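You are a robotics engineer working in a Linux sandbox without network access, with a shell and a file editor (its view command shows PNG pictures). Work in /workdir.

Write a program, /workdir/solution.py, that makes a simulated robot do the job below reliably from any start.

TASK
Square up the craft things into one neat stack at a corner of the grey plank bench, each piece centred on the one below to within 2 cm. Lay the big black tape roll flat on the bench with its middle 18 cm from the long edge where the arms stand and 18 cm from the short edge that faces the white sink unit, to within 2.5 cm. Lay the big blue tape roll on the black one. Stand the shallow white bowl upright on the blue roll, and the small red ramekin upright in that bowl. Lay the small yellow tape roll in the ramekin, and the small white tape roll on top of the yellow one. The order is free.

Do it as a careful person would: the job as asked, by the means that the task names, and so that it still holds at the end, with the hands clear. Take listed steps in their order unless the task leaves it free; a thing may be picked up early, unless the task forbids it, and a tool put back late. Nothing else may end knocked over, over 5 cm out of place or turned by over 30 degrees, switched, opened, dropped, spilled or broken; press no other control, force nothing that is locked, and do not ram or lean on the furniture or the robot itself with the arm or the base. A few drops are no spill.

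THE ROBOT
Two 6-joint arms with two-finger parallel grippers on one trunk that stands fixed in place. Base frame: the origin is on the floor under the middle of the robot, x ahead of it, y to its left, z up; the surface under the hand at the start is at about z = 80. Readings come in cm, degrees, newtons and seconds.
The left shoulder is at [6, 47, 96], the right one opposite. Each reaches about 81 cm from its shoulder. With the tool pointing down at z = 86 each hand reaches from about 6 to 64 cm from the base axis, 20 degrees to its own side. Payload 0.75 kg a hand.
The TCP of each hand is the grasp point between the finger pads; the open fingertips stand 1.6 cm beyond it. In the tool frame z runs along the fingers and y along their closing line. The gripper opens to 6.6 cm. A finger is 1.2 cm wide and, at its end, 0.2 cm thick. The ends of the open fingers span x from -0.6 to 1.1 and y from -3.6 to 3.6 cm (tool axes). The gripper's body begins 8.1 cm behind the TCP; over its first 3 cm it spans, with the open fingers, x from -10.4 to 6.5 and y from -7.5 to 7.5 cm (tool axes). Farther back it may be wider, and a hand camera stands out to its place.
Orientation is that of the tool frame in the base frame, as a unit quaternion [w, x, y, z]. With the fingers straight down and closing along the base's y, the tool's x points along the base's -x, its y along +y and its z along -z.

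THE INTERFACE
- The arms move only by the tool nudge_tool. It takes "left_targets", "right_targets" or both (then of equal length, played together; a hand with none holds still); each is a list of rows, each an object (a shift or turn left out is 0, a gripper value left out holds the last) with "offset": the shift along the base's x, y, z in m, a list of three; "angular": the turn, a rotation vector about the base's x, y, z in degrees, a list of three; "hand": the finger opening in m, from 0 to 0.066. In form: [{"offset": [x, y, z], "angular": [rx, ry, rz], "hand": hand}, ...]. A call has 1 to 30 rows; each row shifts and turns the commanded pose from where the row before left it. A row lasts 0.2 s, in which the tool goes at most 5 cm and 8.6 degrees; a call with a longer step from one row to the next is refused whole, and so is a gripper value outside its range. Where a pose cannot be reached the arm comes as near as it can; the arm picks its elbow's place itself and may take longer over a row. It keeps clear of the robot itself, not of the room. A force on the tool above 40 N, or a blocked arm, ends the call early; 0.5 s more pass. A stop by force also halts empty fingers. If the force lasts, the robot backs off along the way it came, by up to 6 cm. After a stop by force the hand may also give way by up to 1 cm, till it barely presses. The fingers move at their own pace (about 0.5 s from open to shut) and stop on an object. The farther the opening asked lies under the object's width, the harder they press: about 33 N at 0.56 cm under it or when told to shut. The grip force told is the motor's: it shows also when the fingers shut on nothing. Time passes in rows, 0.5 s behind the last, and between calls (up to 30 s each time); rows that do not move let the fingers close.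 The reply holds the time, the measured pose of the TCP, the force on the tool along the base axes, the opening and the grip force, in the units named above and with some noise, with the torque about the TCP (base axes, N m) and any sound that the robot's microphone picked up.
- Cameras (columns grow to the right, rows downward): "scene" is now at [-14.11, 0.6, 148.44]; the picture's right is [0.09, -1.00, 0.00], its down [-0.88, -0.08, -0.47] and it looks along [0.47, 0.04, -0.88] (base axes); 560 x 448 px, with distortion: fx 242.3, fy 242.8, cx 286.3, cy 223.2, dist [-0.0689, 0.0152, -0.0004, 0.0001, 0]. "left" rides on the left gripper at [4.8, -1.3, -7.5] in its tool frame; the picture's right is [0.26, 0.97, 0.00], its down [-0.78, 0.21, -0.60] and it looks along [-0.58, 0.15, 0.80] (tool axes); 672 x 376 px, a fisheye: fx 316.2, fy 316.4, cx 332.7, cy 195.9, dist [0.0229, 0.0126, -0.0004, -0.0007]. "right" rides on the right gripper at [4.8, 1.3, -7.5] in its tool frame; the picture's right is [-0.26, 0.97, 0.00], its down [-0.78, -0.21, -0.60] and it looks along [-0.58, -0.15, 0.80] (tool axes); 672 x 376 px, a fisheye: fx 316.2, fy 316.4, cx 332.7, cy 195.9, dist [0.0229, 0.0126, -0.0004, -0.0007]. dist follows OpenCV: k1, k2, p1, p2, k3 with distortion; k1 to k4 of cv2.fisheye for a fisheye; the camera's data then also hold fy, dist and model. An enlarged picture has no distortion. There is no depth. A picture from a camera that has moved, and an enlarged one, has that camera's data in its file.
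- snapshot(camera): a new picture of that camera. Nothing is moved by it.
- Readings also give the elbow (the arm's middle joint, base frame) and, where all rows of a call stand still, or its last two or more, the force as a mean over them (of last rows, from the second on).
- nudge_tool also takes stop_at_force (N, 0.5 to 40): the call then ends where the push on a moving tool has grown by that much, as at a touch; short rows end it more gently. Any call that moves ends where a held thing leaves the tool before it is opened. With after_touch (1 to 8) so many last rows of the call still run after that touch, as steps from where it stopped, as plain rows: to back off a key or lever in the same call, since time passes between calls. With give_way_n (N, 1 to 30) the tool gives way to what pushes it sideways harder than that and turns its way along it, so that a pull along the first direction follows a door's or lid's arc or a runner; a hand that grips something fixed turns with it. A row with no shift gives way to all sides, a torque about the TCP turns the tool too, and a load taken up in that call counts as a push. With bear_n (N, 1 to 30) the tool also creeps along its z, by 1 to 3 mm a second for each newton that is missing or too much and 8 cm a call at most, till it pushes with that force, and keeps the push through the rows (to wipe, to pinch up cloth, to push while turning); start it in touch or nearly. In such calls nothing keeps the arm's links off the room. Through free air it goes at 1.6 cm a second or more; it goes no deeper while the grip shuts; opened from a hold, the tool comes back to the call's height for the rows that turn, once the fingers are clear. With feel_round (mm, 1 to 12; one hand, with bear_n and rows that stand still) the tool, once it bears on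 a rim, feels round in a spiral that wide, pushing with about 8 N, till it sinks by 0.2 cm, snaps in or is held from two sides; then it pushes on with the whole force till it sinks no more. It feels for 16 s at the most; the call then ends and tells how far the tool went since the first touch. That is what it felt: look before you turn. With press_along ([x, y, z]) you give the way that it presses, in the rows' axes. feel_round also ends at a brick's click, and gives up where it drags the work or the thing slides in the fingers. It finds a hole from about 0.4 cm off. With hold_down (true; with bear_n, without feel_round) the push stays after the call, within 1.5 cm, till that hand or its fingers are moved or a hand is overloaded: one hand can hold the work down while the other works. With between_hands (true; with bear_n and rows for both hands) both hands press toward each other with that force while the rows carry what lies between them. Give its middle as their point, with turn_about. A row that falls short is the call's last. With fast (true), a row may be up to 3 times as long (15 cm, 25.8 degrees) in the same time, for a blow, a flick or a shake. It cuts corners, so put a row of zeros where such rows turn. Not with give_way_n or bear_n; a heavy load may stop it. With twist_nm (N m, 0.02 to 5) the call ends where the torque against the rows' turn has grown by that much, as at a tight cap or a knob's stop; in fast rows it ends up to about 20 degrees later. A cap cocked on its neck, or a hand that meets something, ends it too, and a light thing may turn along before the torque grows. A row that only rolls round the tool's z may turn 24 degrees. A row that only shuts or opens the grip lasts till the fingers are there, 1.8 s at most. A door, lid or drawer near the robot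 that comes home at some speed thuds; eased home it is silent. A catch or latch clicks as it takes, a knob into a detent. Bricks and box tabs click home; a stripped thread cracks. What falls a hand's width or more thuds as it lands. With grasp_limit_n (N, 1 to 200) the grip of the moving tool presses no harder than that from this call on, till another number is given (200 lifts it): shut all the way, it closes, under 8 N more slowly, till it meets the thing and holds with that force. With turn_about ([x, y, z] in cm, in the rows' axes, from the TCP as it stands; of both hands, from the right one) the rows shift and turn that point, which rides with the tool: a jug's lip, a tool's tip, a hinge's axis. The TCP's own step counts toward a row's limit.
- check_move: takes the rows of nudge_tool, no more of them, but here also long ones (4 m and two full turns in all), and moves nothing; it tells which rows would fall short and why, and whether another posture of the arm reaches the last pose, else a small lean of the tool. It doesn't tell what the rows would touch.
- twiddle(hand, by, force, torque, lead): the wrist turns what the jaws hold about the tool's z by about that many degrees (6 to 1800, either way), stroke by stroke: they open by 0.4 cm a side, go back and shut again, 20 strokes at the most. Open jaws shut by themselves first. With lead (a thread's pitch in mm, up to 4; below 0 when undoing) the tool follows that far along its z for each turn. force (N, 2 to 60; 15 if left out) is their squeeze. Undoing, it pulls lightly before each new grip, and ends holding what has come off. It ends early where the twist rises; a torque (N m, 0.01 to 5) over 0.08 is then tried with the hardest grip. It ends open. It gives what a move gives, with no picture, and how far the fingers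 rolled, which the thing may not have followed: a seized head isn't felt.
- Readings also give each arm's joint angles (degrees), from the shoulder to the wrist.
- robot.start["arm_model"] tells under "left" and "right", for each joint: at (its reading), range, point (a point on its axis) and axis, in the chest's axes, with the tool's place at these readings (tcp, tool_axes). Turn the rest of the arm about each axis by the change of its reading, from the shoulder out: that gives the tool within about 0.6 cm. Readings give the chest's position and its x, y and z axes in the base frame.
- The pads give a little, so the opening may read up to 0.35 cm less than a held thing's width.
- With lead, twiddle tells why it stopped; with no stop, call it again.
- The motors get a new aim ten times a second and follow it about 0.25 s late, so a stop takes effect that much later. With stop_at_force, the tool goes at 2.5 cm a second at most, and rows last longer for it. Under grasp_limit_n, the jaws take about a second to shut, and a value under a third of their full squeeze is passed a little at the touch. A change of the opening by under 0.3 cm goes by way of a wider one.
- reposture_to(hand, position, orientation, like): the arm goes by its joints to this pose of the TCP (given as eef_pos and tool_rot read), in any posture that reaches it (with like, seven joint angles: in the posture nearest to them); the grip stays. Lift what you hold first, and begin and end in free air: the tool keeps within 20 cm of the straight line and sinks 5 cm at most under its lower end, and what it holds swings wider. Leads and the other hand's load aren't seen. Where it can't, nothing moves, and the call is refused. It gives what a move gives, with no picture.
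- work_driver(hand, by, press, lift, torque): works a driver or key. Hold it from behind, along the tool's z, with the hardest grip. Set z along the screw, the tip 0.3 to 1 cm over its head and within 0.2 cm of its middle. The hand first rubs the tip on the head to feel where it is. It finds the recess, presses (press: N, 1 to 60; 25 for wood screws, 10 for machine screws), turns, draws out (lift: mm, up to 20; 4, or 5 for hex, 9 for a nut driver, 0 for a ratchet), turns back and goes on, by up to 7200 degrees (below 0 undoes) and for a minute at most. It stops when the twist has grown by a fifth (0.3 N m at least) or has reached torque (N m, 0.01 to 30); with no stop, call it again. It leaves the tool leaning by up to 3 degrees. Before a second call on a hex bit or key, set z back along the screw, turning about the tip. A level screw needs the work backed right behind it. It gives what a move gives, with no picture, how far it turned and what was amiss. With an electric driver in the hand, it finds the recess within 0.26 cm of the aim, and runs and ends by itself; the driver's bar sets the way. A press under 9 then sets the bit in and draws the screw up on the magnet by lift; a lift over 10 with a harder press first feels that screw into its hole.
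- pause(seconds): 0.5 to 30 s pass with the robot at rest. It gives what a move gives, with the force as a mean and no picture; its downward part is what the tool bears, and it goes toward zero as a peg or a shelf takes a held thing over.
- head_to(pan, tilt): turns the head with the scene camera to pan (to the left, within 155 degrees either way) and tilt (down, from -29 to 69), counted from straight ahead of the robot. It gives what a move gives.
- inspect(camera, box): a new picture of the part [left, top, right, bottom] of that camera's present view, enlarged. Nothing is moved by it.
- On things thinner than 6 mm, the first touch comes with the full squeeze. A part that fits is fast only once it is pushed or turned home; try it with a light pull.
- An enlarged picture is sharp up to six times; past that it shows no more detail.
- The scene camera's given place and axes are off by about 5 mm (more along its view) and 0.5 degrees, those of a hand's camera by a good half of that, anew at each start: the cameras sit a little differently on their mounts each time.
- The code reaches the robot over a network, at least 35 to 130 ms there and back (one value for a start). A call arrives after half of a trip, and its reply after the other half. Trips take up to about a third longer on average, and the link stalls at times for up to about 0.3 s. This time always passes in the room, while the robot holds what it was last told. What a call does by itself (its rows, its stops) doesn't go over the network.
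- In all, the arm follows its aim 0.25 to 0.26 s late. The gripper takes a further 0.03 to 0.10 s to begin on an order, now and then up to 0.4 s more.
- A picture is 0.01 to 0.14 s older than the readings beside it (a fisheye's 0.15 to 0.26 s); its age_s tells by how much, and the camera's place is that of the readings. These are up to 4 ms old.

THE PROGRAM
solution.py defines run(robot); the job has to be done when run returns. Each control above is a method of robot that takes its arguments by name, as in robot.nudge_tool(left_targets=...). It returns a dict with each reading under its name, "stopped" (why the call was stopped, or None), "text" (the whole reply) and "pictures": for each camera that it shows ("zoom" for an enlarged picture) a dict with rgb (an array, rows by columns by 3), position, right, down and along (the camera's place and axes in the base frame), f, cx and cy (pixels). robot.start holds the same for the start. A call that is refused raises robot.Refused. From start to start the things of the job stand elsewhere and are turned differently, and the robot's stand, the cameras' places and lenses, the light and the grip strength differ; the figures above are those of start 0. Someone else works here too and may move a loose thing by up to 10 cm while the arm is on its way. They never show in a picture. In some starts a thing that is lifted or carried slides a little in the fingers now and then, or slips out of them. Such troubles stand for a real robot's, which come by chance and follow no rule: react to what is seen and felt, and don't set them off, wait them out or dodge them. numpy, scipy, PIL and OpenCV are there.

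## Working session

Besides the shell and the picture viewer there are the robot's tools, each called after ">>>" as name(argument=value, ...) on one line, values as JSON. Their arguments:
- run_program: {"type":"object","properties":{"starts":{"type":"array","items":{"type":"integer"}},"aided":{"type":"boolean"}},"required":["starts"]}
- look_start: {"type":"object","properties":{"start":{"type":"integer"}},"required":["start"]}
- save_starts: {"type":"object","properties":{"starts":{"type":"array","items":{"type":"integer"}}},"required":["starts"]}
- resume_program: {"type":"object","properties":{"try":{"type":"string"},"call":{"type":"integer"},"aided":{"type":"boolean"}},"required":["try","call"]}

Start 0 reads:
t: 0.0
left_eef_pos: [34.3, 8.64, 103.39]
left_tool_rot: [-0.005, 0.001, 1.0, 0.005]
left_force: [0.0, -0.1, 0.5]
left_moment: [-0.03, 0.01, -0.05]
left_opening: 6.6
left_finger_force: 0.0
left_joint angles: [53.5, 25.0, 0.0, 59.8, 0.1, 96.0, 53.4]
left_elbow: [16.97, 32.61, 120.59]
right_eef_pos: [31.15, -16.89, 109.25]
right_tool_rot: [-0.003, -0.001, 1.0, -0.005]
right_force: [-0.5, 0.1, -0.3]
right_moment: [-0.04, 0.0, -0.01]
right_opening: 6.61
right_finger_force: 0.0
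right_joint angles: [50.1, 7.5, 0.0, 74.4, 0.0, 98.9, 50.0]
right_elbow: [12.11, -39.64, 124.83]
chest position: [0.01, 0.02, 96.0]
chest axes: [[1.0, -0.0002, 0.0], [0.0002, 1.0, 0.0], [0.0, 0.0, 1.0]]
head pan, tilt: [5.2, 61.8]
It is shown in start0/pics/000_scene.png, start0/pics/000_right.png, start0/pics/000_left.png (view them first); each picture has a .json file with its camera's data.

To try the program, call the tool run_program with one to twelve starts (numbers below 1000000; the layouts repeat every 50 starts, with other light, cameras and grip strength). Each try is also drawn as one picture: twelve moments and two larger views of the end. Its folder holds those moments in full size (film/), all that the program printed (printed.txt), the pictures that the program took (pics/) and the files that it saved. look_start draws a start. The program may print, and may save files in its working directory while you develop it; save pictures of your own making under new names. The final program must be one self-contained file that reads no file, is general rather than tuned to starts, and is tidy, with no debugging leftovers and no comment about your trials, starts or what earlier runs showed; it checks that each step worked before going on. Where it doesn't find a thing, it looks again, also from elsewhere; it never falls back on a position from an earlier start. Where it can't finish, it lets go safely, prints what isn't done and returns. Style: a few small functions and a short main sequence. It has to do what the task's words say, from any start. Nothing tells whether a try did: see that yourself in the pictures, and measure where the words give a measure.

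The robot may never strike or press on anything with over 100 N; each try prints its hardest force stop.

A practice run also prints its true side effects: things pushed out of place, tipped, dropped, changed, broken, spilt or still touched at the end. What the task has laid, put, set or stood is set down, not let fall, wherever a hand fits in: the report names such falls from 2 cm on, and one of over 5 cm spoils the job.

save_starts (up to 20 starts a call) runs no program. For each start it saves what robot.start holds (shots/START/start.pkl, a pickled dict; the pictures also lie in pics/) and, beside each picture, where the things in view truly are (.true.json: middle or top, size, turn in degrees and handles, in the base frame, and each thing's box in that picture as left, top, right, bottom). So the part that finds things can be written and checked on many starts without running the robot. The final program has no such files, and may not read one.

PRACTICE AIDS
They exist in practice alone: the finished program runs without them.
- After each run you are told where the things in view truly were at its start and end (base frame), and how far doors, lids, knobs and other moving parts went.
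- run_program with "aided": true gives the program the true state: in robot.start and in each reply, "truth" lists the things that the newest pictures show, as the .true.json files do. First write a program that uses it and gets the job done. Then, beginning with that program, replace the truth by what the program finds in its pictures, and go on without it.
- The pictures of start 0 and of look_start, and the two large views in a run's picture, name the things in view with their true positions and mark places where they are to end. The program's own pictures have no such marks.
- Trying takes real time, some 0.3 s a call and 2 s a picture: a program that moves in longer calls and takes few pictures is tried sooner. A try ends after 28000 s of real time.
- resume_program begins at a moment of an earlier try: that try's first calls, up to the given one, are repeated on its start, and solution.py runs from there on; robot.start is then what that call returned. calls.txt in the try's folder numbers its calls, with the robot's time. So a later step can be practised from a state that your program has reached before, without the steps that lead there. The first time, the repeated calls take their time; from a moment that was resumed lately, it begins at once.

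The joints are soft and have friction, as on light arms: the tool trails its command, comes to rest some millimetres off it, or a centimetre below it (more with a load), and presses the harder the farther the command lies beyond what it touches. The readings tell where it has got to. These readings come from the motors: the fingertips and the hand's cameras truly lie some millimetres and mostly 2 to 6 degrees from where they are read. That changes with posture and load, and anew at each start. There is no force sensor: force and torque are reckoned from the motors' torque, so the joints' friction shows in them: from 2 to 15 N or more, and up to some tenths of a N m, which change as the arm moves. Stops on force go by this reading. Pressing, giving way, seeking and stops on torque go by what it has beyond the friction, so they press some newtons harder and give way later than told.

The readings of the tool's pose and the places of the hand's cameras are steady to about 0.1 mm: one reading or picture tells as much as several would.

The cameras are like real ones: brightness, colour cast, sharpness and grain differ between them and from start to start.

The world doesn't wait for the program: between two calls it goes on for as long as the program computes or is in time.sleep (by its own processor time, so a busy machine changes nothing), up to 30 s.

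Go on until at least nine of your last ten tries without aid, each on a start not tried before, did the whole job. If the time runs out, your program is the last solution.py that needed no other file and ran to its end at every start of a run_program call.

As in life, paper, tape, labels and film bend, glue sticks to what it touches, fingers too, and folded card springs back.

```bash
cd /workdir && ls -laR . | head -50 && cat start0/pics/*.json && nproc && free -g && python3 -c "import cv2, scipy, numpy, sys; print(sys.version, cv2.__version__, scipy.__version__, numpy.__version__)"
```

```text
.:
total 16
drwxr-xr-x  4 agent agent 4096 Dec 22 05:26 .
drwxr-xr-x 22 root  root  4096 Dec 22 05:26 ..
drwxr-xr-x  2 agent agent 4096 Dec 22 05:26 pics
drwxr-xr-x  3 agent agent 4096 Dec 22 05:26 start0

./pics:
total 8
drwxr-xr-x 2 agent agent 4096 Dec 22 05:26 .
drwxr-xr-x 4 agent agent 4096 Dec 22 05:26 ..

./start0:
total 12
drwxr-xr-x 3 agent agent 4096 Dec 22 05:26 .
drwxr-xr-x 4 agent agent 4096 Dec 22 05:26 ..
drwxr-xr-x 2 agent agent 4096 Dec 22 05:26 pics

./start0/pics:
total 1128
drwxr-xr-x 2 agent agent   4096 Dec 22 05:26 .
drwxr-xr-x 3 agent agent   4096 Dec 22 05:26 ..
-rw-r--r-- 1 agent agent    270 Jan  1  1970 000_left.json
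-rw-r--r-- 1 agent agent 440582 Jan  1  1970 000_left.png
-rw-r--r-- 1 agent agent    276 Jan  1  1970 000_right.json
-rw-r--r-- 1 agent agent 344464 Jan  1  1970 000_right.png
-rw-r--r-- 1 agent agent    274 Jan  1  1970 000_scene.json
-rw-r--r-- 1 agent agent 341651 Jan  1  1970 000_scene.png
{"position": [29.61, 7.22, 110.81], "right": [-0.255, 0.9669, 0.013], "down": [0.7819, 0.1983, 0.5911], "along": [0.5689, 0.1609, -0.8066], "f": 316.2, "cx": 332.7, "cy": 195.9, "fy": 316.4, "dist": [0.0229, 0.0126, -0.0004, -0.0007], "model": "fisheye", "age_s": 0.237}{"position": [26.34, -15.64, 116.74], "right": [0.2532, 0.9674, -0.0113], "down": [0.7808, -0.1975, 0.5927], "along": [0.5711, -0.1589, -0.8053], "f": 316.2, "cx": 332.7, "cy": 195.9, "fy": 316.4, "dist": [0.0229, 0.0126, -0.0004, -0.0007], "model": "fisheye", "age_s": 0.165}{"position": [-14.11, 0.6, 148.44], "right": [0.0907, -0.9959, 0.0], "down": [-0.8777, -0.0799, -0.4725], "along": [0.4706, 0.0428, -0.8813], "f": 242.3, "cx": 286.3, "cy": 223.2, "fy": 242.8, "dist": [-0.0689, 0.0152, -0.0004, 0.0001, 0], "model": "radial", "age_s": 0.036}2
               total        used        free      shared  buff/cache   available
Mem:               3           0           3           0           0           3
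Swap:              0           0           0
3.13.15 (main, Aug  5 2026, 12:25:43) [GCC 15.3.0] 4.12.0 1.16.1 2.3.5
```

View /workdir/start0/pics/000_scene.png

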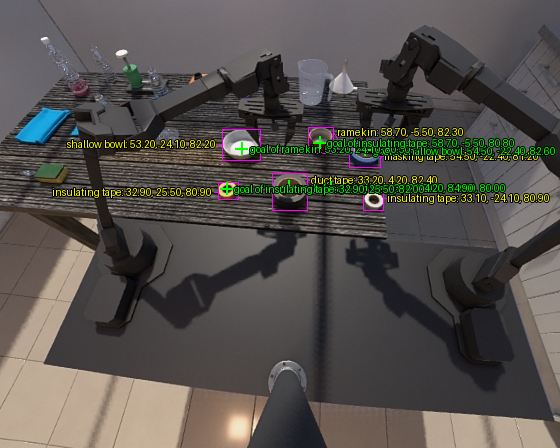

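View /workdir/start0/pics/000_right.png

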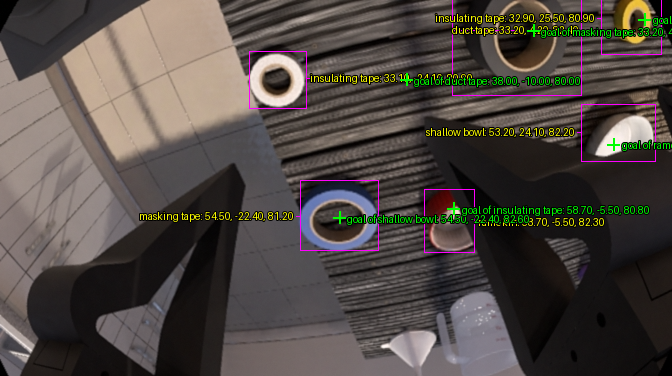

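View /workdir/start0/pics/000_left.png

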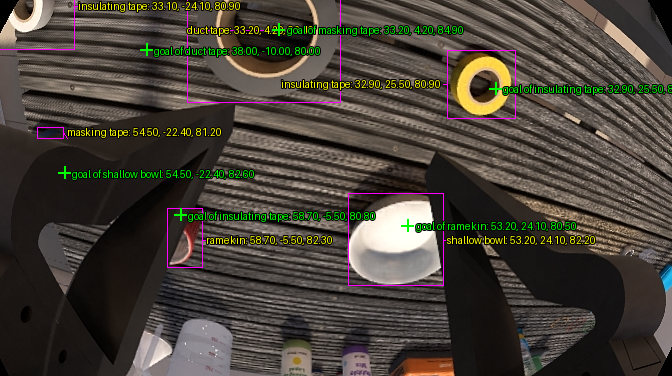

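>>> save_starts(starts=[0,1,2,3,4,5,6,7,8,9,10,11,12,13,14,15,16,17,18,19])

```text
shots/0: start.pkl, pics/000_scene.true.json, pics/000_right.true.json, pics/000_left.true.json
shots/1: start.pkl, pics/000_scene.true.json, pics/000_right.true.json, pics/000_left.true.json
shots/2: start.pkl, pics/000_scene.true.json, pics/000_right.true.json, pics/000_left.true.json
shots/3: start.pkl, pics/000_scene.true.json, pics/000_right.true.json, pics/000_left.true.json
shots/4: start.pkl, pics/000_scene.true.json, pics/000_right.true.json, pics/000_left.true.json
shots/5: start.pkl, pics/000_scene.true.json, pics/000_right.true.json, pics/000_left.true.json
shots/6: start.pkl, pics/000_scene.true.json, pics/000_right.true.json, pics/000_left.true.json
shots/7: start.pkl, pics/000_scene.true.json, pics/000_right.true.json, pics/000_left.true.json
shots/8: start.pkl, pics/000_scene.true.json, pics/000_right.true.json, pics/000_left.true.json
shots/9: start.pkl, pics/000_scene.true.json, pics/000_right.true.json, pics/000_left.true.json
shots/10: start.pkl, pics/000_scene.true.json, pics/000_right.true.json, pics/000_left.true.json
shots/11: start.pkl, pics/000_scene.true.json, pics/000_right.true.json, pics/000_left.true.json
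shots/12: start.pkl, pics/000_scene.true.json, pics/000_right.true.json, pics/000_left.true.json
shots/13: start.pkl, pics/000_scene.true.json, pics/000_right.true.json, pics/000_left.true.json
shots/14: start.pkl, pics/000_scene.true.json, pics/000_right.true.json, pics/000_left.true.json
shots/15: start.pkl, pics/000_scene.true.json, pics/000_right.true.json, pics/000_left.true.json
shots/16: start.pkl, pics/000_scene.true.json, pics/000_right.true.json, pics/000_left.true.json
shots/17: start.pkl, pics/000_scene.true.json, pics/000_right.true.json, pics/000_left.true.json
shots/18: start.pkl, pics/000_scene.true.json, pics/000_right.true.json, pics/000_left.true.json
shots/19: start.pkl, pics/000_scene.true.json, pics/000_right.true.json, pics/000_left.true.json
```

>>> look_start(start=1)

```text
t: 0.0
left_eef_pos: [32.01, 15.06, 106.42]
left_tool_rot: [-0.004, 0.002, 1.0, 0.004]
left_force: [-0.5, 1.2, -0.2]
left_moment: [-0.05, -0.01, 0.02]
left_opening: 6.59
left_finger_force: 0.1
left_joint angles: [50.8, 10.8, 0.0, 75.3, 0.1, 94.5, 50.6]
left_elbow: [13.34, 37.95, 124.57]
right_eef_pos: [38.12, -17.15, 99.75]
right_tool_rot: [-0.004, 0.0, 1.0, -0.002]
right_force: [0.5, 0.3, 0.0]
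right_moment: [-0.01, 0.02, 0.01]
right_opening: 6.62
right_finger_force: 0.0
right_joint angles: [42.8, 16.5, 0.0, 79.9, 0.2, 84.2, 42.7]
right_elbow: [16.38, -37.47, 122.84]
chest position: [0.01, 0.01, 96.01]
chest axes: [[1.0, -0.0002, 0.0], [0.0002, 1.0, 0.0], [0.0, 0.0, 1.0]]
head pan, tilt: [7.8, 51.5]
pictures: runs/002_start1/pics/000_scene.png, runs/002_start1/pics/000_right.png, runs/002_start1/pics/000_left.png
```

>>> save_starts(starts=[20,21,22,23,24,25,26,27,28,29,30,31,32,33,34,35,36,37,38,39])

```text
shots/20: start.pkl, pics/000_scene.true.json, pics/000_right.true.json, pics/000_left.true.json
shots/21: start.pkl, pics/000_scene.true.json, pics/000_right.true.json, pics/000_left.true.json
shots/22: start.pkl, pics/000_scene.true.json, pics/000_right.true.json, pics/000_left.true.json
shots/23: start.pkl, pics/000_scene.true.json, pics/000_right.true.json, pics/000_left.true.json
shots/24: start.pkl, pics/000_scene.true.json, pics/000_right.true.json, pics/000_left.true.json
shots/25: start.pkl, pics/000_scene.true.json, pics/000_right.true.json, pics/000_left.true.json
shots/26: start.pkl, pics/000_scene.true.json, pics/000_right.true.json, pics/000_left.true.json
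shots/27: start.pkl, pics/000_scene.true.json, pics/000_right.true.json, pics/000_left.true.json
shots/28: start.pkl, pics/000_scene.true.json, pics/000_right.true.json, pics/000_left.true.json
shots/29: start.pkl, pics/000_scene.true.json, pics/000_right.true.json, pics/000_left.true.json
shots/30: start.pkl, pics/000_scene.true.json, pics/000_right.true.json, pics/000_left.true.json
shots/31: start.pkl, pics/000_scene.true.json, pics/000_right.true.json, pics/000_left.true.json
shots/32: start.pkl, pics/000_scene.true.json, pics/000_right.true.json, pics/000_left.true.json
shots/33: start.pkl, pics/000_scene.true.json, pics/000_right.true.json, pics/000_left.true.json
shots/34: start.pkl, pics/000_scene.true.json, pics/000_right.true.json, pics/000_left.true.json
shots/35: start.pkl, pics/000_scene.true.json, pics/000_right.true.json, pics/000_left.true.json
shots/36: start.pkl, pics/000_scene.true.json, pics/000_right.true.json, pics/000_left.true.json
shots/37: start.pkl, pics/000_scene.true.json, pics/000_right.true.json, pics/000_left.true.json
shots/38: start.pkl, pics/000_scene.true.json, pics/000_right.true.json, pics/000_left.true.json
shots/39: start.pkl, pics/000_scene.true.json, pics/000_right.true.json, pics/000_left.true.json
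```

```bash
cd /workdir && ls shots/0 shots/0/pics; cat shots/0/pics/000_scene.true.json; echo; cat shots/0/pics/000_left.true.json; python3 -c "
import pickle
d=pickle.load(open('shots/0/start.pkl','rb'))
for k,v in d.items():
    if k=='pictures':
        for c,p in v.items(): print(c,{a:(b.shape if a=='rgb' else b) for a,b in p.items()})
    else: print(k,repr(v))
"; pip list 2>/dev/null
```

```text
shots/0:
pics
start.pkl

shots/0/pics:
000_left.json
000_left.png
000_left.true.json
000_right.json
000_right.png
000_right.true.json
000_scene.json
000_scene.png
000_scene.true.json
{"time_s": 0.0, "things": [{"name": "duct tape", "centre": [33.2, 4.2, 82.4], "size": [11.5, 11.5, 4.8], "yaw": 131.0, "tilt": 0, "foot_top_z": [80.0, 84.8], "box": [272, 173, 307, 210]}, {"name": "bench top", "top": [62.5, 52.0, 80.0], "size": [156.0, 80.5], "yaw": -90.0}, {"name": "masking tape", "centre": [54.5, -22.4, 81.2], "size": [11.2, 11.2, 2.5], "yaw": -2.0, "tilt": 0, "foot_top_z": [80.0, 82.5], "box": [349, 140, 380, 167]}, {"name": "shallow bowl", "centre": [53.2, 24.1, 82.2], "size": [14.0, 13.8, 4.3], "yaw": -1.0, "tilt": 0, "foot_top_z": [80.0, 84.3], "box": [222, 129, 260, 160]}, {"name": "ramekin", "centre": [58.7, -5.5, 82.3], "size": [9.0, 8.8, 4.6], "yaw": -38.0, "tilt": 0, "foot_top_z": [80.0, 84.6], "box": [308, 127, 333, 153]}, {"name": "dish", "top": [53.2, 24.1, 80.5], "size": [7.9, 7.9], "yaw": -1.0}, {"name": "insulating tape", "centre": [32.9, 25.5, 80.9], "size": [6.2, 6.2, 1.9], "yaw": 161.0, "tilt": 0, "foot_top_z": [80.0, 81.9], "box": [218, 182, 238, 199]}, {"name": "ramekin", "top": [58.7, -5.5, 80.8], "size": [5.8, 5.8], "yaw": -38.0}, {"name": "insulating tape", "centre": [33.1, -24.1, 80.9], "size": [6.2, 6.2, 1.9], "yaw": -68.0, "tilt": 0, "foot_top_z":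 [80.0, 81.9], "box": [363, 191, 383, 210]}]}
{"time_s": 0.0, "things": [{"name": "duct tape", "centre": [33.2, 4.2, 82.4], "size": [11.5, 11.5, 4.8], "yaw": 131.0, "tilt": 0, "foot_top_z": [80.0, 84.8], "box": [187, -47, 340, 102]}, {"name": "bench top", "top": [62.5, 52.0, 80.0], "size": [156.0, 80.5], "yaw": -90.0}, {"name": "masking tape", "centre": [54.5, -22.4, 81.2], "size": [11.2, 11.2, 2.5], "yaw": -2.0, "tilt": 0, "foot_top_z": [80.0, 82.5], "box": [37, 127, 63, 138]}, {"name": "shallow bowl", "centre": [53.2, 24.1, 82.2], "size": [14.0, 13.8, 4.3], "yaw": -1.0, "tilt": 0, "foot_top_z": [80.0, 84.3], "box": [348, 193, 443, 285]}, {"name": "ramekin", "centre": [58.7, -5.5, 82.3], "size": [9.0, 8.8, 4.6], "yaw": -38.0, "tilt": 0, "foot_top_z": [80.0, 84.6], "box": [167, 208, 202, 267]}, {"name": "dish", "top": [53.2, 24.1, 80.5], "size": [7.9, 7.9], "yaw": -1.0}, {"name": "insulating tape", "centre": [32.9, 25.5, 80.9], "size": [6.2, 6.2, 1.9], "yaw": 161.0, "tilt": 0, "foot_top_z": [80.0, 81.9], "box": [447, 50, 515, 118]}, {"name": "ramekin", "top": [58.7, -5.5, 80.8], "size": [5.8, 5.8], "yaw": -38.0}, {"name": "insulating tape", "centre": [33.1, -24.1, 80.9], "size": [6.2, 6.2, 1.9], "yaw": -68.0, "tilt": 0, "foot_top_z": [80.0, 81.9], "box": [-10, -50, 74, 49]}]}stopped None
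text 't: 0.0\nleft_eef_pos: [34.3, 8.64, 103.39]\nleft_tool_rot: [-0.005, 0.001, 1.0, 0.005]\nleft_force: [0.0, -0.1, 0.5]\nleft_moment: [-0.03, 0.01, -0.05]\nleft_opening: 6.6\nleft_finger_force: 0.0\nleft_joint angles: [53.5, 25.0, 0.0, 59.8, 0.1, 96.0, 53.4]\nleft_elbow: [16.97, 32.61, 120.59]\nright_eef_pos: [31.15, -16.89, 109.25]\nright_tool_rot: [-0.003, -0.001, 1.0, -0.005]\nright_force: [-0.5, 0.1, -0.3]\nright_moment: [-0.04, 0.0, -0.01]\nright_opening: 6.61\nright_finger_force: 0.0\nright_joint angles: [50.1, 7.5, 0.0, 74.4, 0.0, 98.9, 50.0]\nright_elbow: [12.11, -39.64, 124.83]\nchest position: [0.01, 0.02, 96.0]\nchest axes: [[1.0, -0.0002, 0.0], [0.0002, 1.0, 0.0], [0.0, 0.0, 1.0]]\nhead pan, tilt: [5.2, 61.8]'
t 0.0
left_eef_pos [34.3, 8.64, 103.39]
left_tool_rot [-0.005, 0.001, 1.0, 0.005]
left_force [0.0, -0.1, 0.5]
left_moment [-0.03, 0.01, -0.05]
left_opening 6.6
left_finger_force 0.0
left_joint angles [53.5, 25.0, 0.0, 59.8, 0.1, 96.0, 53.4]
left_elbow [16.97, 32.61, 120.59]
right_eef_pos [31.15, -16.89, 109.25]
right_tool_rot [-0.003, -0.001, 1.0, -0.005]
right_force [-0.5, 0.1, -0.3]
right_moment [-0.04, 0.0, -0.01]
right_opening 6.61
right_finger_force 0.0
right_joint angles [50.1, 7.5, 0.0, 74.4, 0.0, 98.9, 50.0]
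right_elbow [12.11, -39.64, 124.83]
chest position [0.01, 0.02, 96.0]
chest axes [[1.0, -0.0002, 0.0], [0.0002, 1.0, 0.0], [0.0, 0.0, 1.0]]
head pan, tilt [5.2, 61.8]
scene {'position': array([-14.11,   0.6 , 148.44]), 'right': array([ 0.0907, -0.9959,  0.    ]), 'down': array([-0.8777, -0.0799, -0.4725]), 'along': array([ 0.4706,  0.0428, -0.8813]), 'f': 242.3, 'cx': 286.3, 'cy': 223.2, 'fy': 242.8, 'dist': array([-0.0689,  0.0152, -0.0004,  0.0001,  0.    ]), 'model': 'radial', 'age_s': 0.036, 'rgb': (448, 560, 3)}
right {'position': array([ 26.34, -15.64, 116.74]), 'right': array([ 0.2532,  0.9674, -0.0113]), 'down': array([ 0.7808, -0.1975,  0.5927]), 'along': array([ 0.5711, -0.1589, -0.8053]), 'f': 316.2, 'cx': 332.7, 'cy': 195.9, 'fy': 316.4, 'dist': array([ 0.0229,  0.0126, -0.0004, -0.0007]), 'model': 'fisheye', 'age_s': 0.165, 'rgb': (376, 672, 3)}
left {'position': array([ 29.61,   7.22, 110.81]), 'right': array([-0.255 ,  0.9669,  0.013 ]), 'down': array([0.7819, 0.1983, 0.5911]), 'along': array([ 0.5689,  0.1609, -0.8066]), 'f': 316.2, 'cx': 332.7, 'cy': 195.9, 'fy': 316.4, 'dist': array([ 0.0229,  0.0126, -0.0004, -0.0007]), 'model': 'fisheye', 'age_s': 0.237, 'rgb': (376, 672, 3)}
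arm_model {'left': {'at': [53.51, 25.04, 0.0, 59.79, 0.15, 96.04, 53.37], 'range': [[-175.0, 175.0], [-104.0, 70.0], [0.0, 0.0], [2.0, 178.0], [-175.0, 175.0], [-105.0, 126.0], [-175.0, 175.0]], 'point': [[6.0, 47.0, -4.8], [6.0, 47.0, 0.0], [6.0, 47.0, 0.0], [16.76, 32.45, 24.66], [28.6, 16.44, 26.46], [34.53, 8.43, 27.36], [34.41, 8.54, 16.89]], 'axis': [[0.0, 0.0, -1.0], [0.804, 0.5946, 0.0], [0.0, 0.0, 0.0], [0.804, 0.5946, 0.0], [-0.5922, 0.8007, -0.0902], [0.8041, 0.5945, -0.0025], [0.0111, -0.0107, 0.9999]], 'slides': [False, False, False, False, False, False, False], 'tcp': [34.31, 8.65, 7.39], 'tool_axes': [[-0.9999, 0.0019, 0.0103], [0.002, 0.9999, 0.0107], [-0.0103, 0.0107, -0.9999]]}, 'right': {'at': [50.14, 7.47, 0.0, 74.41, 0.01, 98.87, 49.99], 'range': [[-175.0, 175.0], [-104.0, 70.0], [0.0, 0.0], [2.0, 178.0], [-175.0, 175.0], [-105.0, 126.0], [-175.0, 175.0]], 'point': [[6.0, -47.0, -4.81], [6.0, -47.0, 0.0], [6.0, -47.0, 0.0], [12.28, -39.47, 28.97], [24.97, -24.27, 31.8], [31.32, -16.68, 33.21], [31.23, -16.78, 22.74]], 'axis': [[0.0, 0.0, 1.0], [-0.7677, 0.6409, 0.0], [0.0, 0.0, 0.0], [-0.7677, 0.6409, 0.0], [0.6344, 0.76, 0.1413], [-0.7677, 0.6408, 0.0002], [-0.0084, -0.0099, -0.9999]], 'slides': [False, False, False, False, False, False, False], 'tcp': [31.15, -16.87, 13.24], 'tool_axes': [[-1.0, -0.0018, 0.0077], [-0.0019, 1.0, -0.0098], [-0.0077, -0.0099, -0.9999]]}}
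```

>>> save_starts(starts=[40,41,42,43,44,45,46,47,48,49])

```text
shots/40: start.pkl, pics/000_scene.true.json, pics/000_right.true.json, pics/000_left.true.json
shots/41: start.pkl, pics/000_scene.true.json, pics/000_right.true.json, pics/000_left.true.json
shots/42: start.pkl, pics/000_scene.true.json, pics/000_right.true.json, pics/000_left.true.json
shots/43: start.pkl, pics/000_scene.true.json, pics/000_right.true.json, pics/000_left.true.json
shots/44: start.pkl, pics/000_scene.true.json, pics/000_right.true.json, pics/000_left.true.json
shots/45: start.pkl, pics/000_scene.true.json, pics/000_right.true.json, pics/000_left.true.json
shots/46: start.pkl, pics/000_scene.true.json, pics/000_right.true.json, pics/000_left.true.json
shots/47: start.pkl, pics/000_scene.true.json, pics/000_right.true.json, pics/000_left.true.json
shots/48: start.pkl, pics/000_scene.true.json, pics/000_right.true.json, pics/000_left.true.json
shots/49: start.pkl, pics/000_scene.true.json, pics/000_right.true.json, pics/000_left.true.json
```

```bash
cd /workdir && python3 -c "
import json,pickle
for s in range(40):
    t=json.load(open(f'shots/{s}/pics/000_scene.true.json'))['things']
    d=pickle.load(open(f'shots/{s}/start.pkl','rb'))
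    out=[]
    for x in t:
        if 'centre' in x: out.append('%s(%.0f,%.0f|%.1f,%.1f)'%(x['name'][:4],x['centre'][0],x['centre'][1],x['size'][0],x['size'][2]))
        elif x['name']=='bench top': b=x
    print(s,b['top'],b['size'],b['yaw'],' '.join(out), d['head pan, tilt'], d['pictures']['scene']['position'])
"
python3 -c "
from PIL import Image
ims=[Image.open(f'/workdir/shots/{s}/pics/000_scene.png') for s in range(12)]
W=Image.new('RGB',(560*3,448*4))
for i,im in enumerate(ims): W.paste(im,((i%3)*560,(i//3)*448))
W.save('/workdir/m.png')
"
```

```text
0 [62.5, 52.0, 80.0] [156.0, 80.5] -90.0 duct(33,4|11.5,4.8) mask(54,-22|11.2,2.5) shal(53,24|14.0,4.3) rame(59,-6|9.0,4.6) insu(33,26|6.2,1.9) insu(33,-24|6.2,1.9) [5.2, 61.8] [-14.11   0.6  148.44]
1 [62.5, 62.0, 80.0] [156.0, 80.5] -90.0 duct(42,6|11.5,4.8) mask(58,-11|11.2,2.5) shal(55,22|14.0,4.3) rame(64,4|9.0,4.6) insu(24,21|6.2,1.9) insu(38,-12|6.2,1.9) [7.8, 51.5] [-12.98   1.06 149.74]
2 [62.5, 37.0, 80.0] [156.0, 80.5] -90.0 duct(26,-14|11.5,4.8) mask(65,-35|11.2,2.5) shal(57,5|14.0,4.3) rame(70,-21|9.0,4.6) insu(35,4|6.2,1.9) insu(36,-36|6.2,1.9) [-2.9, 56.4] [-13.45  -0.36 149.09]
3 [62.5, 47.0, 80.0] [156.0, 80.5] -90.0 duct(32,-2|11.5,4.8) mask(58,-23|11.2,2.5) shal(57,9|14.0,4.3) rame(64,-8|9.0,4.6) insu(43,16|6.2,1.9) insu(28,-30|6.2,1.9) [-6.5, 50.3] [-12.85  -0.9  149.9 ]
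4 [62.5, 62.0, 80.0] [156.0, 80.5] -90.0 duct(36,14|11.5,4.8) mask(55,-10|11.2,2.5) shal(64,24|14.0,4.3) rame(58,5|9.0,4.6) insu(32,30|6.2,1.9) insu(38,-14|6.2,1.9) [14.9, 56.6] [-13.7    1.87 149.07]
5 [67.5, 57.0, 80.0] [156.0, 80.5] -90.0 duct(30,10|11.5,4.8) mask(63,-19|11.2,2.5) shal(70,18|14.0,4.3) rame(62,3|9.0,4.6) insu(31,32|6.2,1.9) insu(43,-18|6.2,1.9) [17.3, 55.8] [-13.71   2.19 149.17]
6 [62.5, 37.0, 80.0] [156.0, 80.5] -90.0 duct(29,-21|11.5,4.8) mask(61,-37|11.2,2.5) shal(49,6|14.0,4.3) rame(70,-18|9.0,4.6) insu(28,0|6.2,1.9) insu(30,-39|6.2,1.9) [-20.2, 54.2] [-13.67  -2.58 149.37]
7 [62.5, 62.0, 80.0] [156.0, 80.5] -90.0 duct(35,15|11.5,4.8) mask(53,-11|11.2,2.5) shal(55,31|14.0,4.3) rame(54,2|9.0,4.6) insu(40,28|6.2,1.9) insu(30,-15|6.2,1.9) [12.0, 44.9] [-12.49   1.75 150.67]
8 [62.5, 62.0, 80.0] [156.0, 80.5] -90.0 duct(42,15|11.5,4.8) mask(54,-12|11.2,2.5) shal(48,35|14.0,4.3) rame(58,15|9.0,4.6) insu(26,29|6.2,1.9) insu(33,-13|6.2,1.9) [12.6, 49.5] [-12.92   1.73 150.01]
9 [62.5, 52.0, 80.0] [156.0, 80.5] -90.0 duct(36,4|11.5,4.8) mask(64,-18|11.2,2.5) shal(58,19|14.0,4.3) rame(54,-0|9.0,4.6) insu(35,30|6.2,1.9) insu(27,-23|6.2,1.9) [-2.9, 48.9] [-12.68  -0.4  150.09]
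10 [62.5, 57.0, 80.0] [156.0, 80.5] -90.0 duct(30,14|11.5,4.8) mask(53,-13|11.2,2.5) shal(65,18|14.0,4.3) rame(59,1|9.0,4.6) insu(46,30|6.2,1.9) insu(38,-19|6.2,1.9) [-3.1, 54.7] [-13.27  -0.4  149.31]
11 [62.5, 57.0, 80.0] [156.0, 80.5] -90.0 duct(38,9|11.5,4.8) mask(67,-14|11.2,2.5) shal(50,26|14.0,4.3) rame(64,10|9.0,4.6) insu(35,27|6.2,1.9) insu(52,-18|6.2,1.9) [14.1, 46.0] [-12.65   2.02 150.5 ]
12 [62.5, 52.0, 80.0] [156.0, 80.5] -90.0 duct(29,-7|11.5,4.8) mask(55,-22|11.2,2.5) shal(55,14|14.0,4.3) rame(59,-6|9.0,4.6) insu(31,22|6.2,1.9) insu(40,-25|6.2,1.9) [7.5, 56.5] [-13.52   0.95 149.08]
13 [62.5, 52.0, 80.0] [156.0, 80.5] -90.0 duct(28,-7|11.5,4.8) mask(54,-25|11.2,2.5) shal(58,2|14.0,4.3) rame(67,-15|9.0,4.6) insu(37,11|6.2,1.9) insu(42,-29|6.2,1.9) [5.0, 57.8] [-13.63   0.62 148.91]
14 [62.5, 57.0, 80.0] [156.0, 80.5] -90.0 duct(36,9|11.5,4.8) mask(63,-16|11.2,2.5) shal(60,21|14.0,4.3) rame(53,-0|9.0,4.6) insu(31,24|6.2,1.9) insu(37,-16|6.2,1.9) [-6.0, 48.6] [-12.69  -0.84 150.13]
15 [62.5, 57.0, 80.0] [156.0, 80.5] -90.0 duct(40,8|11.5,4.8) mask(57,-18|11.2,2.5) shal(55,27|14.0,4.3) rame(57,1|9.0,4.6) insu(34,30|6.2,1.9) insu(38,-17|6.2,1.9) [16.5, 47.3] [-12.85   2.32 150.33]
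16 [62.5, 52.0, 80.0] [156.0, 80.5] -90.0 duct(30,3|11.5,4.8) mask(66,-23|11.2,2.5) shal(58,22|14.0,4.3) rame(53,-2|9.0,4.6) insu(26,20|6.2,1.9) insu(53,-19|6.2,1.9) [-4.2, 54.1] [-13.21  -0.54 149.39]
17 [62.5, 47.0, 80.0] [156.0, 80.5] -90.0 duct(28,-1|11.5,4.8) mask(63,-28|11.2,2.5) shal(62,8|14.0,4.3) rame(62,-12|9.0,4.6) insu(27,16|6.2,1.9) insu(34,-27|6.2,1.9) [-10.4, 42.7] [-12.27  -1.55 150.99]
18 [62.5, 57.0, 80.0] [156.0, 80.5] -90.0 duct(36,9|11.5,4.8) mask(62,-14|11.2,2.5) shal(64,18|14.0,4.3) rame(55,2|9.0,4.6) insu(31,30|6.2,1.9) insu(29,-16|6.2,1.9) [7.7, 57.3] [-13.61   0.97 148.97]
19 [67.5, 57.0, 80.0] [156.0, 80.5] -90.0 duct(41,8|11.5,4.8) mask(64,-13|11.2,2.5) shal(66,21|14.0,4.3) rame(58,3|9.0,4.6) insu(44,22|6.2,1.9) insu(33,-20|6.2,1.9) [-0.8, 56.7] [-1.3470e+01 -1.0000e-01  1.4905e+02]
20 [62.5, 52.0, 80.0] [156.0, 80.5] -90.0 duct(30,-3|11.5,4.8) mask(63,-18|11.2,2.5) shal(52,15|14.0,4.3) rame(57,-3|9.0,4.6) insu(37,24|6.2,1.9) insu(33,-24|6.2,1.9) [12.8, 49.4] [-12.89   1.78 150.  ]
21 [62.5, 47.0, 80.0] [156.0, 80.5] -90.0 duct(36,-1|11.5,4.8) mask(58,-27|11.2,2.5) shal(61,10|14.0,4.3) rame(66,-12|9.0,4.6) insu(38,14|6.2,1.9) insu(30,-30|6.2,1.9) [-11.3, 42.5] [-12.28  -1.67 151.03]
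22 [62.5, 57.0, 80.0] [156.0, 80.5] -90.0 duct(30,7|11.5,4.8) mask(59,-13|11.2,2.5) shal(59,24|14.0,4.3) rame(55,8|9.0,4.6) insu(42,33|6.2,1.9) insu(39,-19|6.2,1.9) [11.4, 45.8] [-12.55   1.65 150.53]
23 [62.5, 57.0, 80.0] [156.0, 80.5] -90.0 duct(35,1|11.5,4.8) mask(54,-15|11.2,2.5) shal(53,25|14.0,4.3) rame(66,-9|9.0,4.6) insu(38,31|6.2,1.9) insu(30,-20|6.2,1.9) [0.0, 46.4] [-1.2440e+01  1.0000e-02  1.5045e+02]
24 [62.5, 67.0, 80.0] [156.0, 80.5] -90.0 duct(34,12|11.5,4.8) mask(52,-7|11.2,2.5) shal(56,27|14.0,4.3) rame(67,12|9.0,4.6) insu(29,33|6.2,1.9) insu(39,-8|6.2,1.9) [12.3, 51.9] [-13.13   1.65 149.69]
25 [62.5, 57.0, 80.0] [156.0, 80.5] -90.0 duct(36,9|11.5,4.8) mask(59,-18|11.2,2.5) shal(59,26|14.0,4.3) rame(61,0|9.0,4.6) insu(37,20|6.2,1.9) insu(33,-15|6.2,1.9) [3.1, 58.2] [-13.66   0.38 148.86]
26 [62.5, 62.0, 80.0] [156.0, 80.5] -90.0 duct(26,16|11.5,4.8) mask(54,-10|11.2,2.5) shal(53,22|14.0,4.3) rame(67,13|9.0,4.6) insu(33,32|6.2,1.9) insu(35,-15|6.2,1.9) [18.5, 48.8] [-13.08   2.56 150.1 ]
27 [62.5, 57.0, 80.0] [156.0, 80.5] -90.0 duct(36,9|11.5,4.8) mask(59,-17|11.2,2.5) shal(53,16|14.0,4.3) rame(50,2|9.0,4.6) insu(46,30|6.2,1.9) insu(33,-17|6.2,1.9) [1.8, 62.0] [-14.11   0.21 148.41]
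28 [62.5, 47.0, 80.0] [156.0, 80.5] -90.0 duct(35,-7|11.5,4.8) mask(56,-27|11.2,2.5) shal(56,7|14.0,4.3) rame(63,-11|9.0,4.6) insu(37,10|6.2,1.9) insu(38,-28|6.2,1.9) [-9.8, 45.1] [-12.45  -1.43 150.64]
29 [62.5, 47.0, 80.0] [156.0, 80.5] -90.0 duct(28,-8|11.5,4.8) mask(53,-24|11.2,2.5) shal(45,5|14.0,4.3) rame(68,-12|9.0,4.6) insu(36,22|6.2,1.9) insu(37,-27|6.2,1.9) [-7.4, 49.8] [-12.82  -1.02 149.96]
30 [62.5, 52.0, 80.0] [156.0, 80.5] -90.0 duct(33,-3|11.5,4.8) mask(63,-21|11.2,2.5) shal(54,14|14.0,4.3) rame(53,-7|9.0,4.6) insu(31,26|6.2,1.9) insu(38,-23|6.2,1.9) [-3.5, 48.7] [-12.65  -0.49 150.12]
31 [62.5, 47.0, 80.0] [156.0, 80.5] -90.0 duct(32,1|11.5,4.8) mask(59,-27|11.2,2.5) shal(64,7|14.0,4.3) rame(66,-12|9.0,4.6) insu(50,15|6.2,1.9) insu(31,-29|6.2,1.9) [-20.1, 58.7] [-14.14  -2.41 148.8 ]
32 [67.5, 52.0, 80.0] [156.0, 80.5] -90.0 duct(35,1|11.5,4.8) mask(68,-19|11.2,2.5) shal(55,18|14.0,4.3) rame(59,-6|9.0,4.6) insu(38,19|6.2,1.9) insu(36,-22|6.2,1.9) [11.7, 56.8] [-13.64   1.47 149.04]
33 [67.5, 52.0, 80.0] [156.0, 80.5] -90.0 duct(41,-3|11.5,4.8) mask(62,-35|11.2,2.5) shal(59,9|14.0,4.3) rame(68,-15|9.0,4.6) insu(39,16|6.2,1.9) insu(42,-39|6.2,1.9) [-11.2, 45.1] [-12.49  -1.62 150.64]
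34 [62.5, 47.0, 80.0] [156.0, 80.5] -90.0 duct(34,-2|11.5,4.8) mask(68,-25|11.2,2.5) shal(63,4|14.0,4.3) rame(62,-10|9.0,4.6) insu(47,14|6.2,1.9) insu(47,-28|6.2,1.9) [-15.7, 47.1] [-12.81  -2.22 150.35]
35 [62.5, 47.0, 80.0] [156.0, 80.5] -90.0 duct(31,-12|11.5,4.8) mask(63,-22|11.2,2.5) shal(66,11|14.0,4.3) rame(64,-8|9.0,4.6) insu(39,15|6.2,1.9) insu(28,-28|6.2,1.9) [0.4, 50.5] [-1.2820e+01  5.0000e-02  1.4986e+02]
36 [62.5, 57.0, 80.0] [156.0, 80.5] -90.0 duct(25,8|11.5,4.8) mask(58,-16|11.2,2.5) shal(53,21|14.0,4.3) rame(56,-2|9.0,4.6) insu(33,28|6.2,1.9) insu(36,-18|6.2,1.9) [2.6, 48.6] [-12.64   0.36 150.14]
37 [62.5, 62.0, 80.0] [156.0, 80.5] -90.0 duct(25,8|11.5,4.8) mask(54,-12|11.2,2.5) shal(58,25|14.0,4.3) rame(62,5|9.0,4.6) insu(35,32|6.2,1.9) insu(38,-15|6.2,1.9) [-8.0, 50.8] [-12.93  -1.09 149.83]
38 [62.5, 52.0, 80.0] [156.0, 80.5] -90.0 duct(36,4|11.5,4.8) mask(66,-22|11.2,2.5) shal(66,16|14.0,4.3) rame(54,-7|9.0,4.6) insu(43,25|6.2,1.9) insu(28,-25|6.2,1.9) [-9.0, 58.0] [-13.7  -1.1 148.9]
39 [62.5, 52.0, 80.0] [156.0, 80.5] -90.0 duct(26,-0|11.5,4.8) mask(60,-16|11.2,2.5) shal(53,20|14.0,4.3) rame(56,-2|9.0,4.6) insu(26,15|6.2,1.9) insu(30,-25|6.2,1.9) [-14.5, 47.3] [-12.78  -2.04 150.31]
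```

View /workdir/m.png

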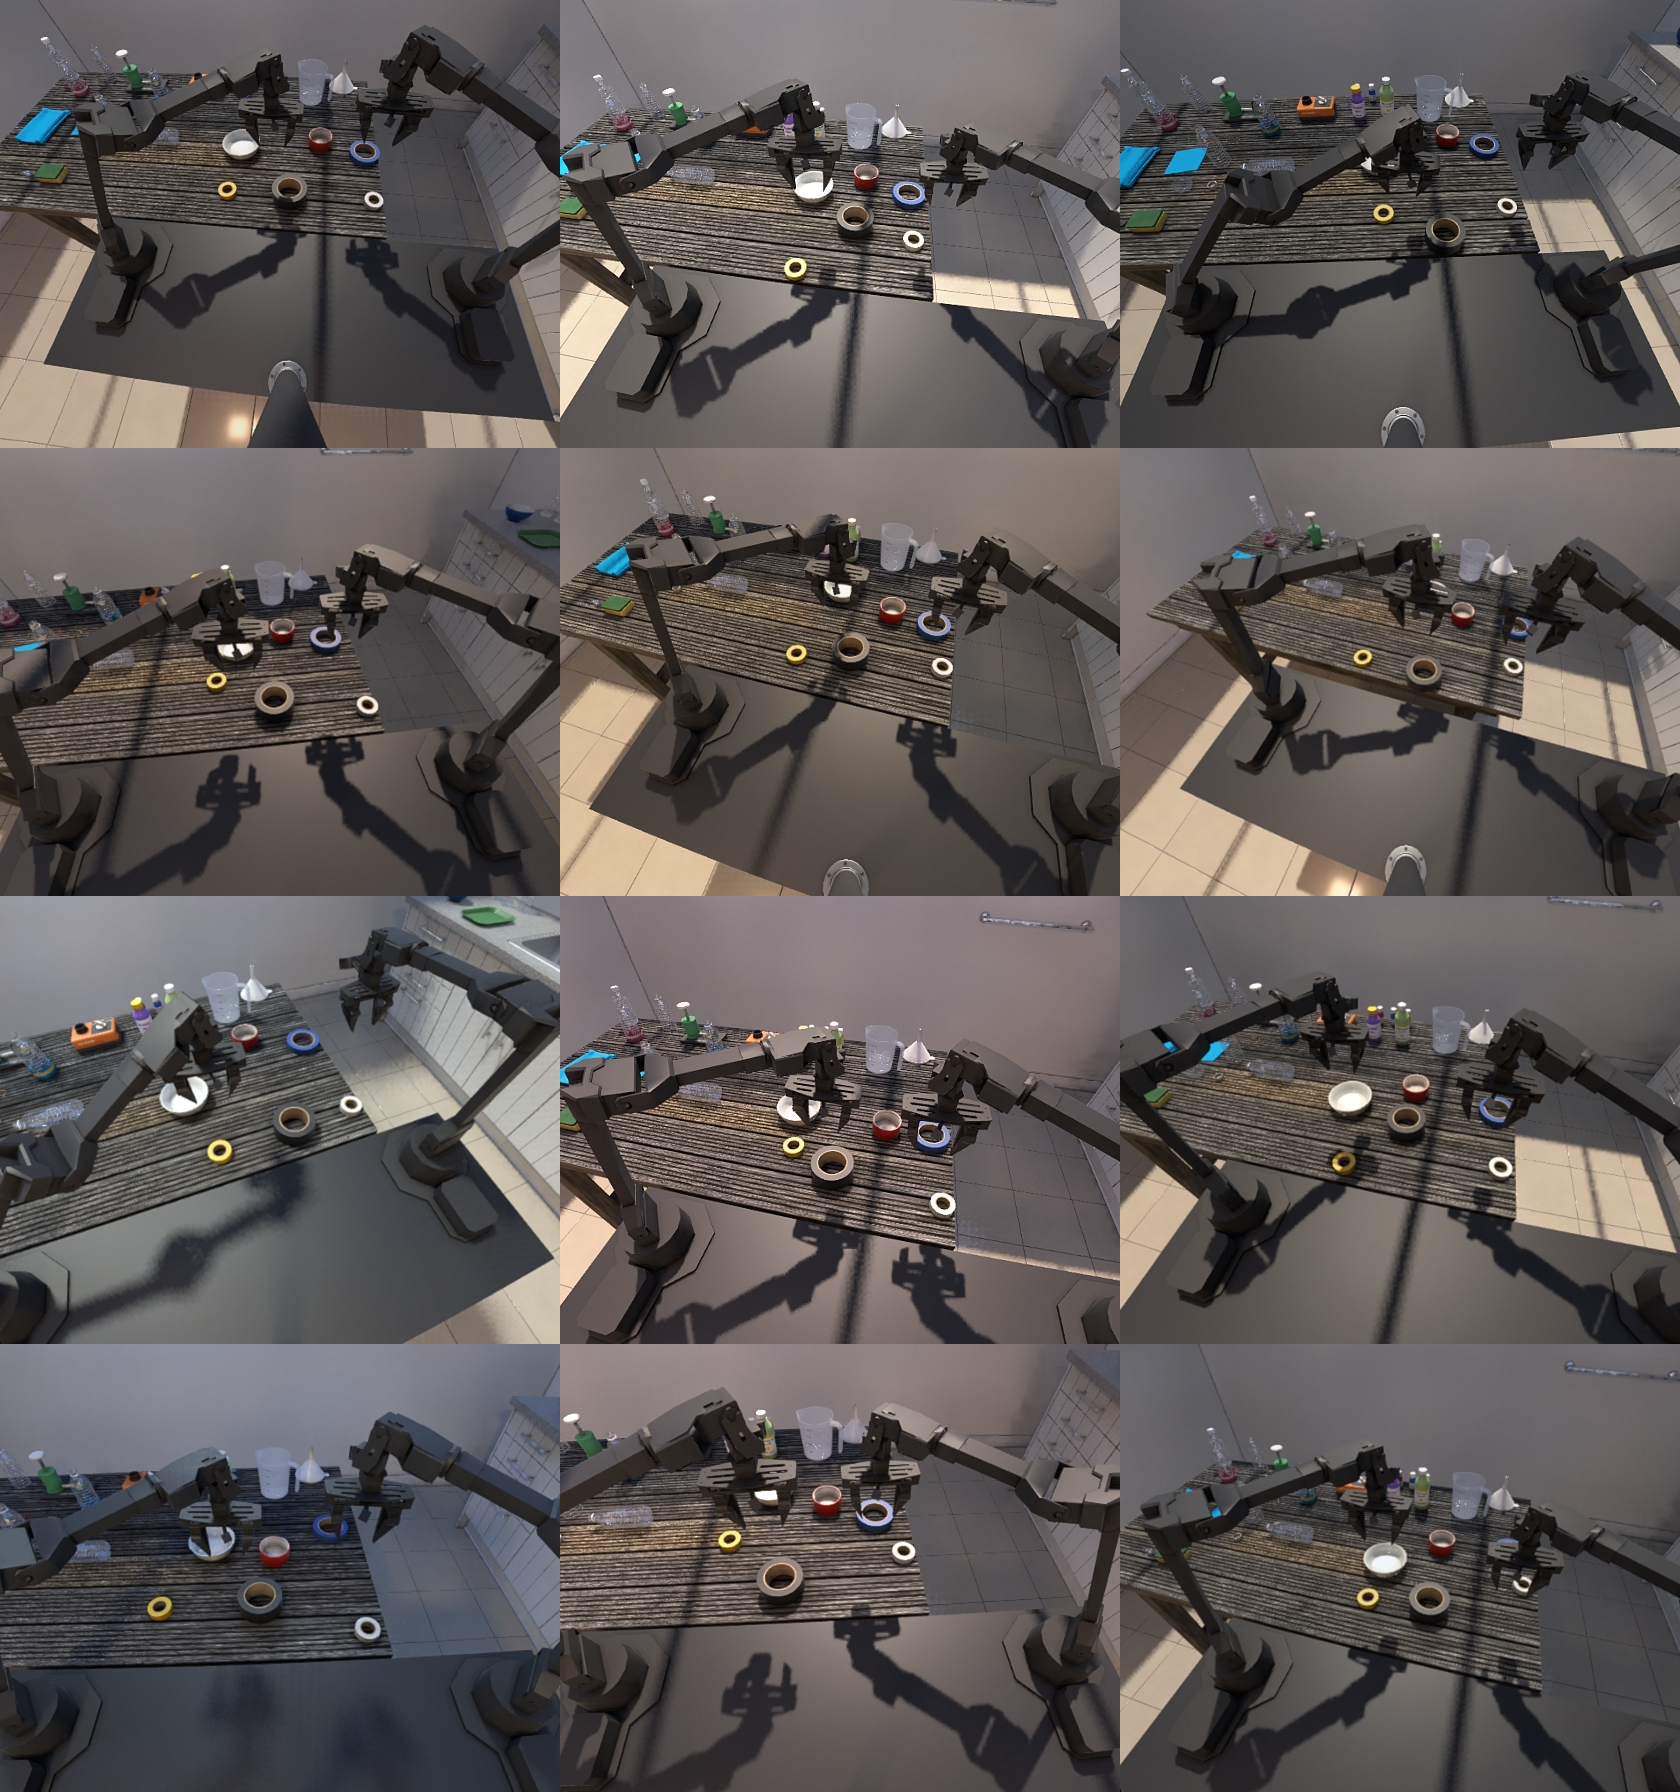

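```bash
cd /workdir && cat > solution.py <<'EOF'
import numpy as np, time, pickle
from scipy.spatial.transform import Rotation as Rot
import cv2

def proj(p, X):
    d=np.asarray(X,float)-p['position']; x,y,z=d@p['right'],d@p['down'],d@p['along']
    a,b=x/z,y/z; r2=a*a+b*b; k=p['dist']; s=1+k[0]*r2+k[1]*r2*r2
    return p['cx']+p['f']*a*s, p['cy']+p['fy']*b*s

def show(tag,r):
    print('==',tag, 'keys',[k for k in r if k not in('text',)], list(r.get('pictures',{})))
    print(r['text'])

def rows(d,rv=(0,0,0),hand=None,n=None,still=0):
    d=np.array(d,float); rv=np.array(rv,float)
    n=n or int(max(1,np.ceil(np.linalg.norm(d)/3.5),np.ceil(np.linalg.norm(rv)/8)))
    out=[{'offset':list(d/n/100),'angular':list(rv/n)} for _ in range(n)]
    if hand is not None:
        for o in out:o['hand']=hand
    return out+[{'offset':[0,0,0]}]*still

def run(robot):
    s=robot.start
    print(s['truth'])
    t=time.time()
    r=robot.nudge_tool(left_targets=rows(np.array([25,45,112])-s['left_eef_pos'],n=14),right_targets=rows(np.array([25,-45,112])-s['right_eef_pos'],n=14))
    show('park',r); print(time.time()-t)
    r=robot.pause(seconds=1); show('pause',r)
    r=robot.head_to(pan=0,tilt=50); show('head',r)
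    r=robot.snapshot(camera='scene'); show('snap',r)
    P=r['pictures']['scene']; print({k:v for k,v in P.items() if k!='rgb'})
    for th in r['truth'] if isinstance(r['truth'],list) else r['truth']['things']:
        if 'centre' in th:
            u,v=proj(P,th['centre'])
            z=robot.inspect(camera='scene',box=[int(u-35),int(v-28),int(u+35),int(v+28)])
            Z=z['pictures']['zoom']; print(th['name'],Z['rgb'].shape,{k:v for k,v in Z.items() if k!='rgb'})
    show('zoom',z)
    r=robot.nudge_tool(left_targets=rows(np.array([25,10,105])-r['left_eef_pos'],still=2)); show('mid',r)
    P=r['pictures'].get('scene',P)
    u,v=proj(P,np.array(r['left_eef_pos'])+[0,0,4])
    robot.inspect(camera='scene',box=[int(u-50),int(v-40),int(u+50),int(v+40)])
    r=robot.nudge_tool(left_targets=rows([0,0,0],hand=0.0,n=2)); show('shut',r)
    robot.inspect(camera='scene',box=[int(u-50),int(v-40),int(u+50),int(v+40)])
    r=robot.nudge_tool(left_targets=rows([0,0,0],rv=[0,-50,0],hand=0.02,still=2)); show('tilt',r)
    robot.inspect(camera='scene',box=[int(u-50),int(v-40),int(u+50),int(v+40)])
    r=robot.nudge_tool(left_targets=rows([0,0,0],rv=[0,50,0],still=2)); show('tilt back',r)
    r=robot.nudge_tool(left_targets=rows([0,0,0],rv=[0,0,-90],still=2)); show('yaw',r)
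    robot.inspect(camera='scene',box=[int(u-50),int(v-40),int(u+50),int(v+40)])
    for i in range(3):
        r=robot.nudge_tool(left_targets=rows([0,0,0],n=1)); print(r['left_eef_pos'],r['t'])
    for i in range(4):
        r=robot.nudge_tool(left_targets=rows([0.2,0,0],n=1,still=1)); print(r['left_eef_pos'],r['t'])
    for i in range(4):
        r=robot.nudge_tool(left_targets=rows([0,0,0.2],n=1,still=1)); print(r['left_eef_pos'],r['t'])
    c=robot.check_move(left_targets=[{'offset':[0.5,-0.3,-0.2]}]); print(c)
EOF
```

```text
(no output)
```

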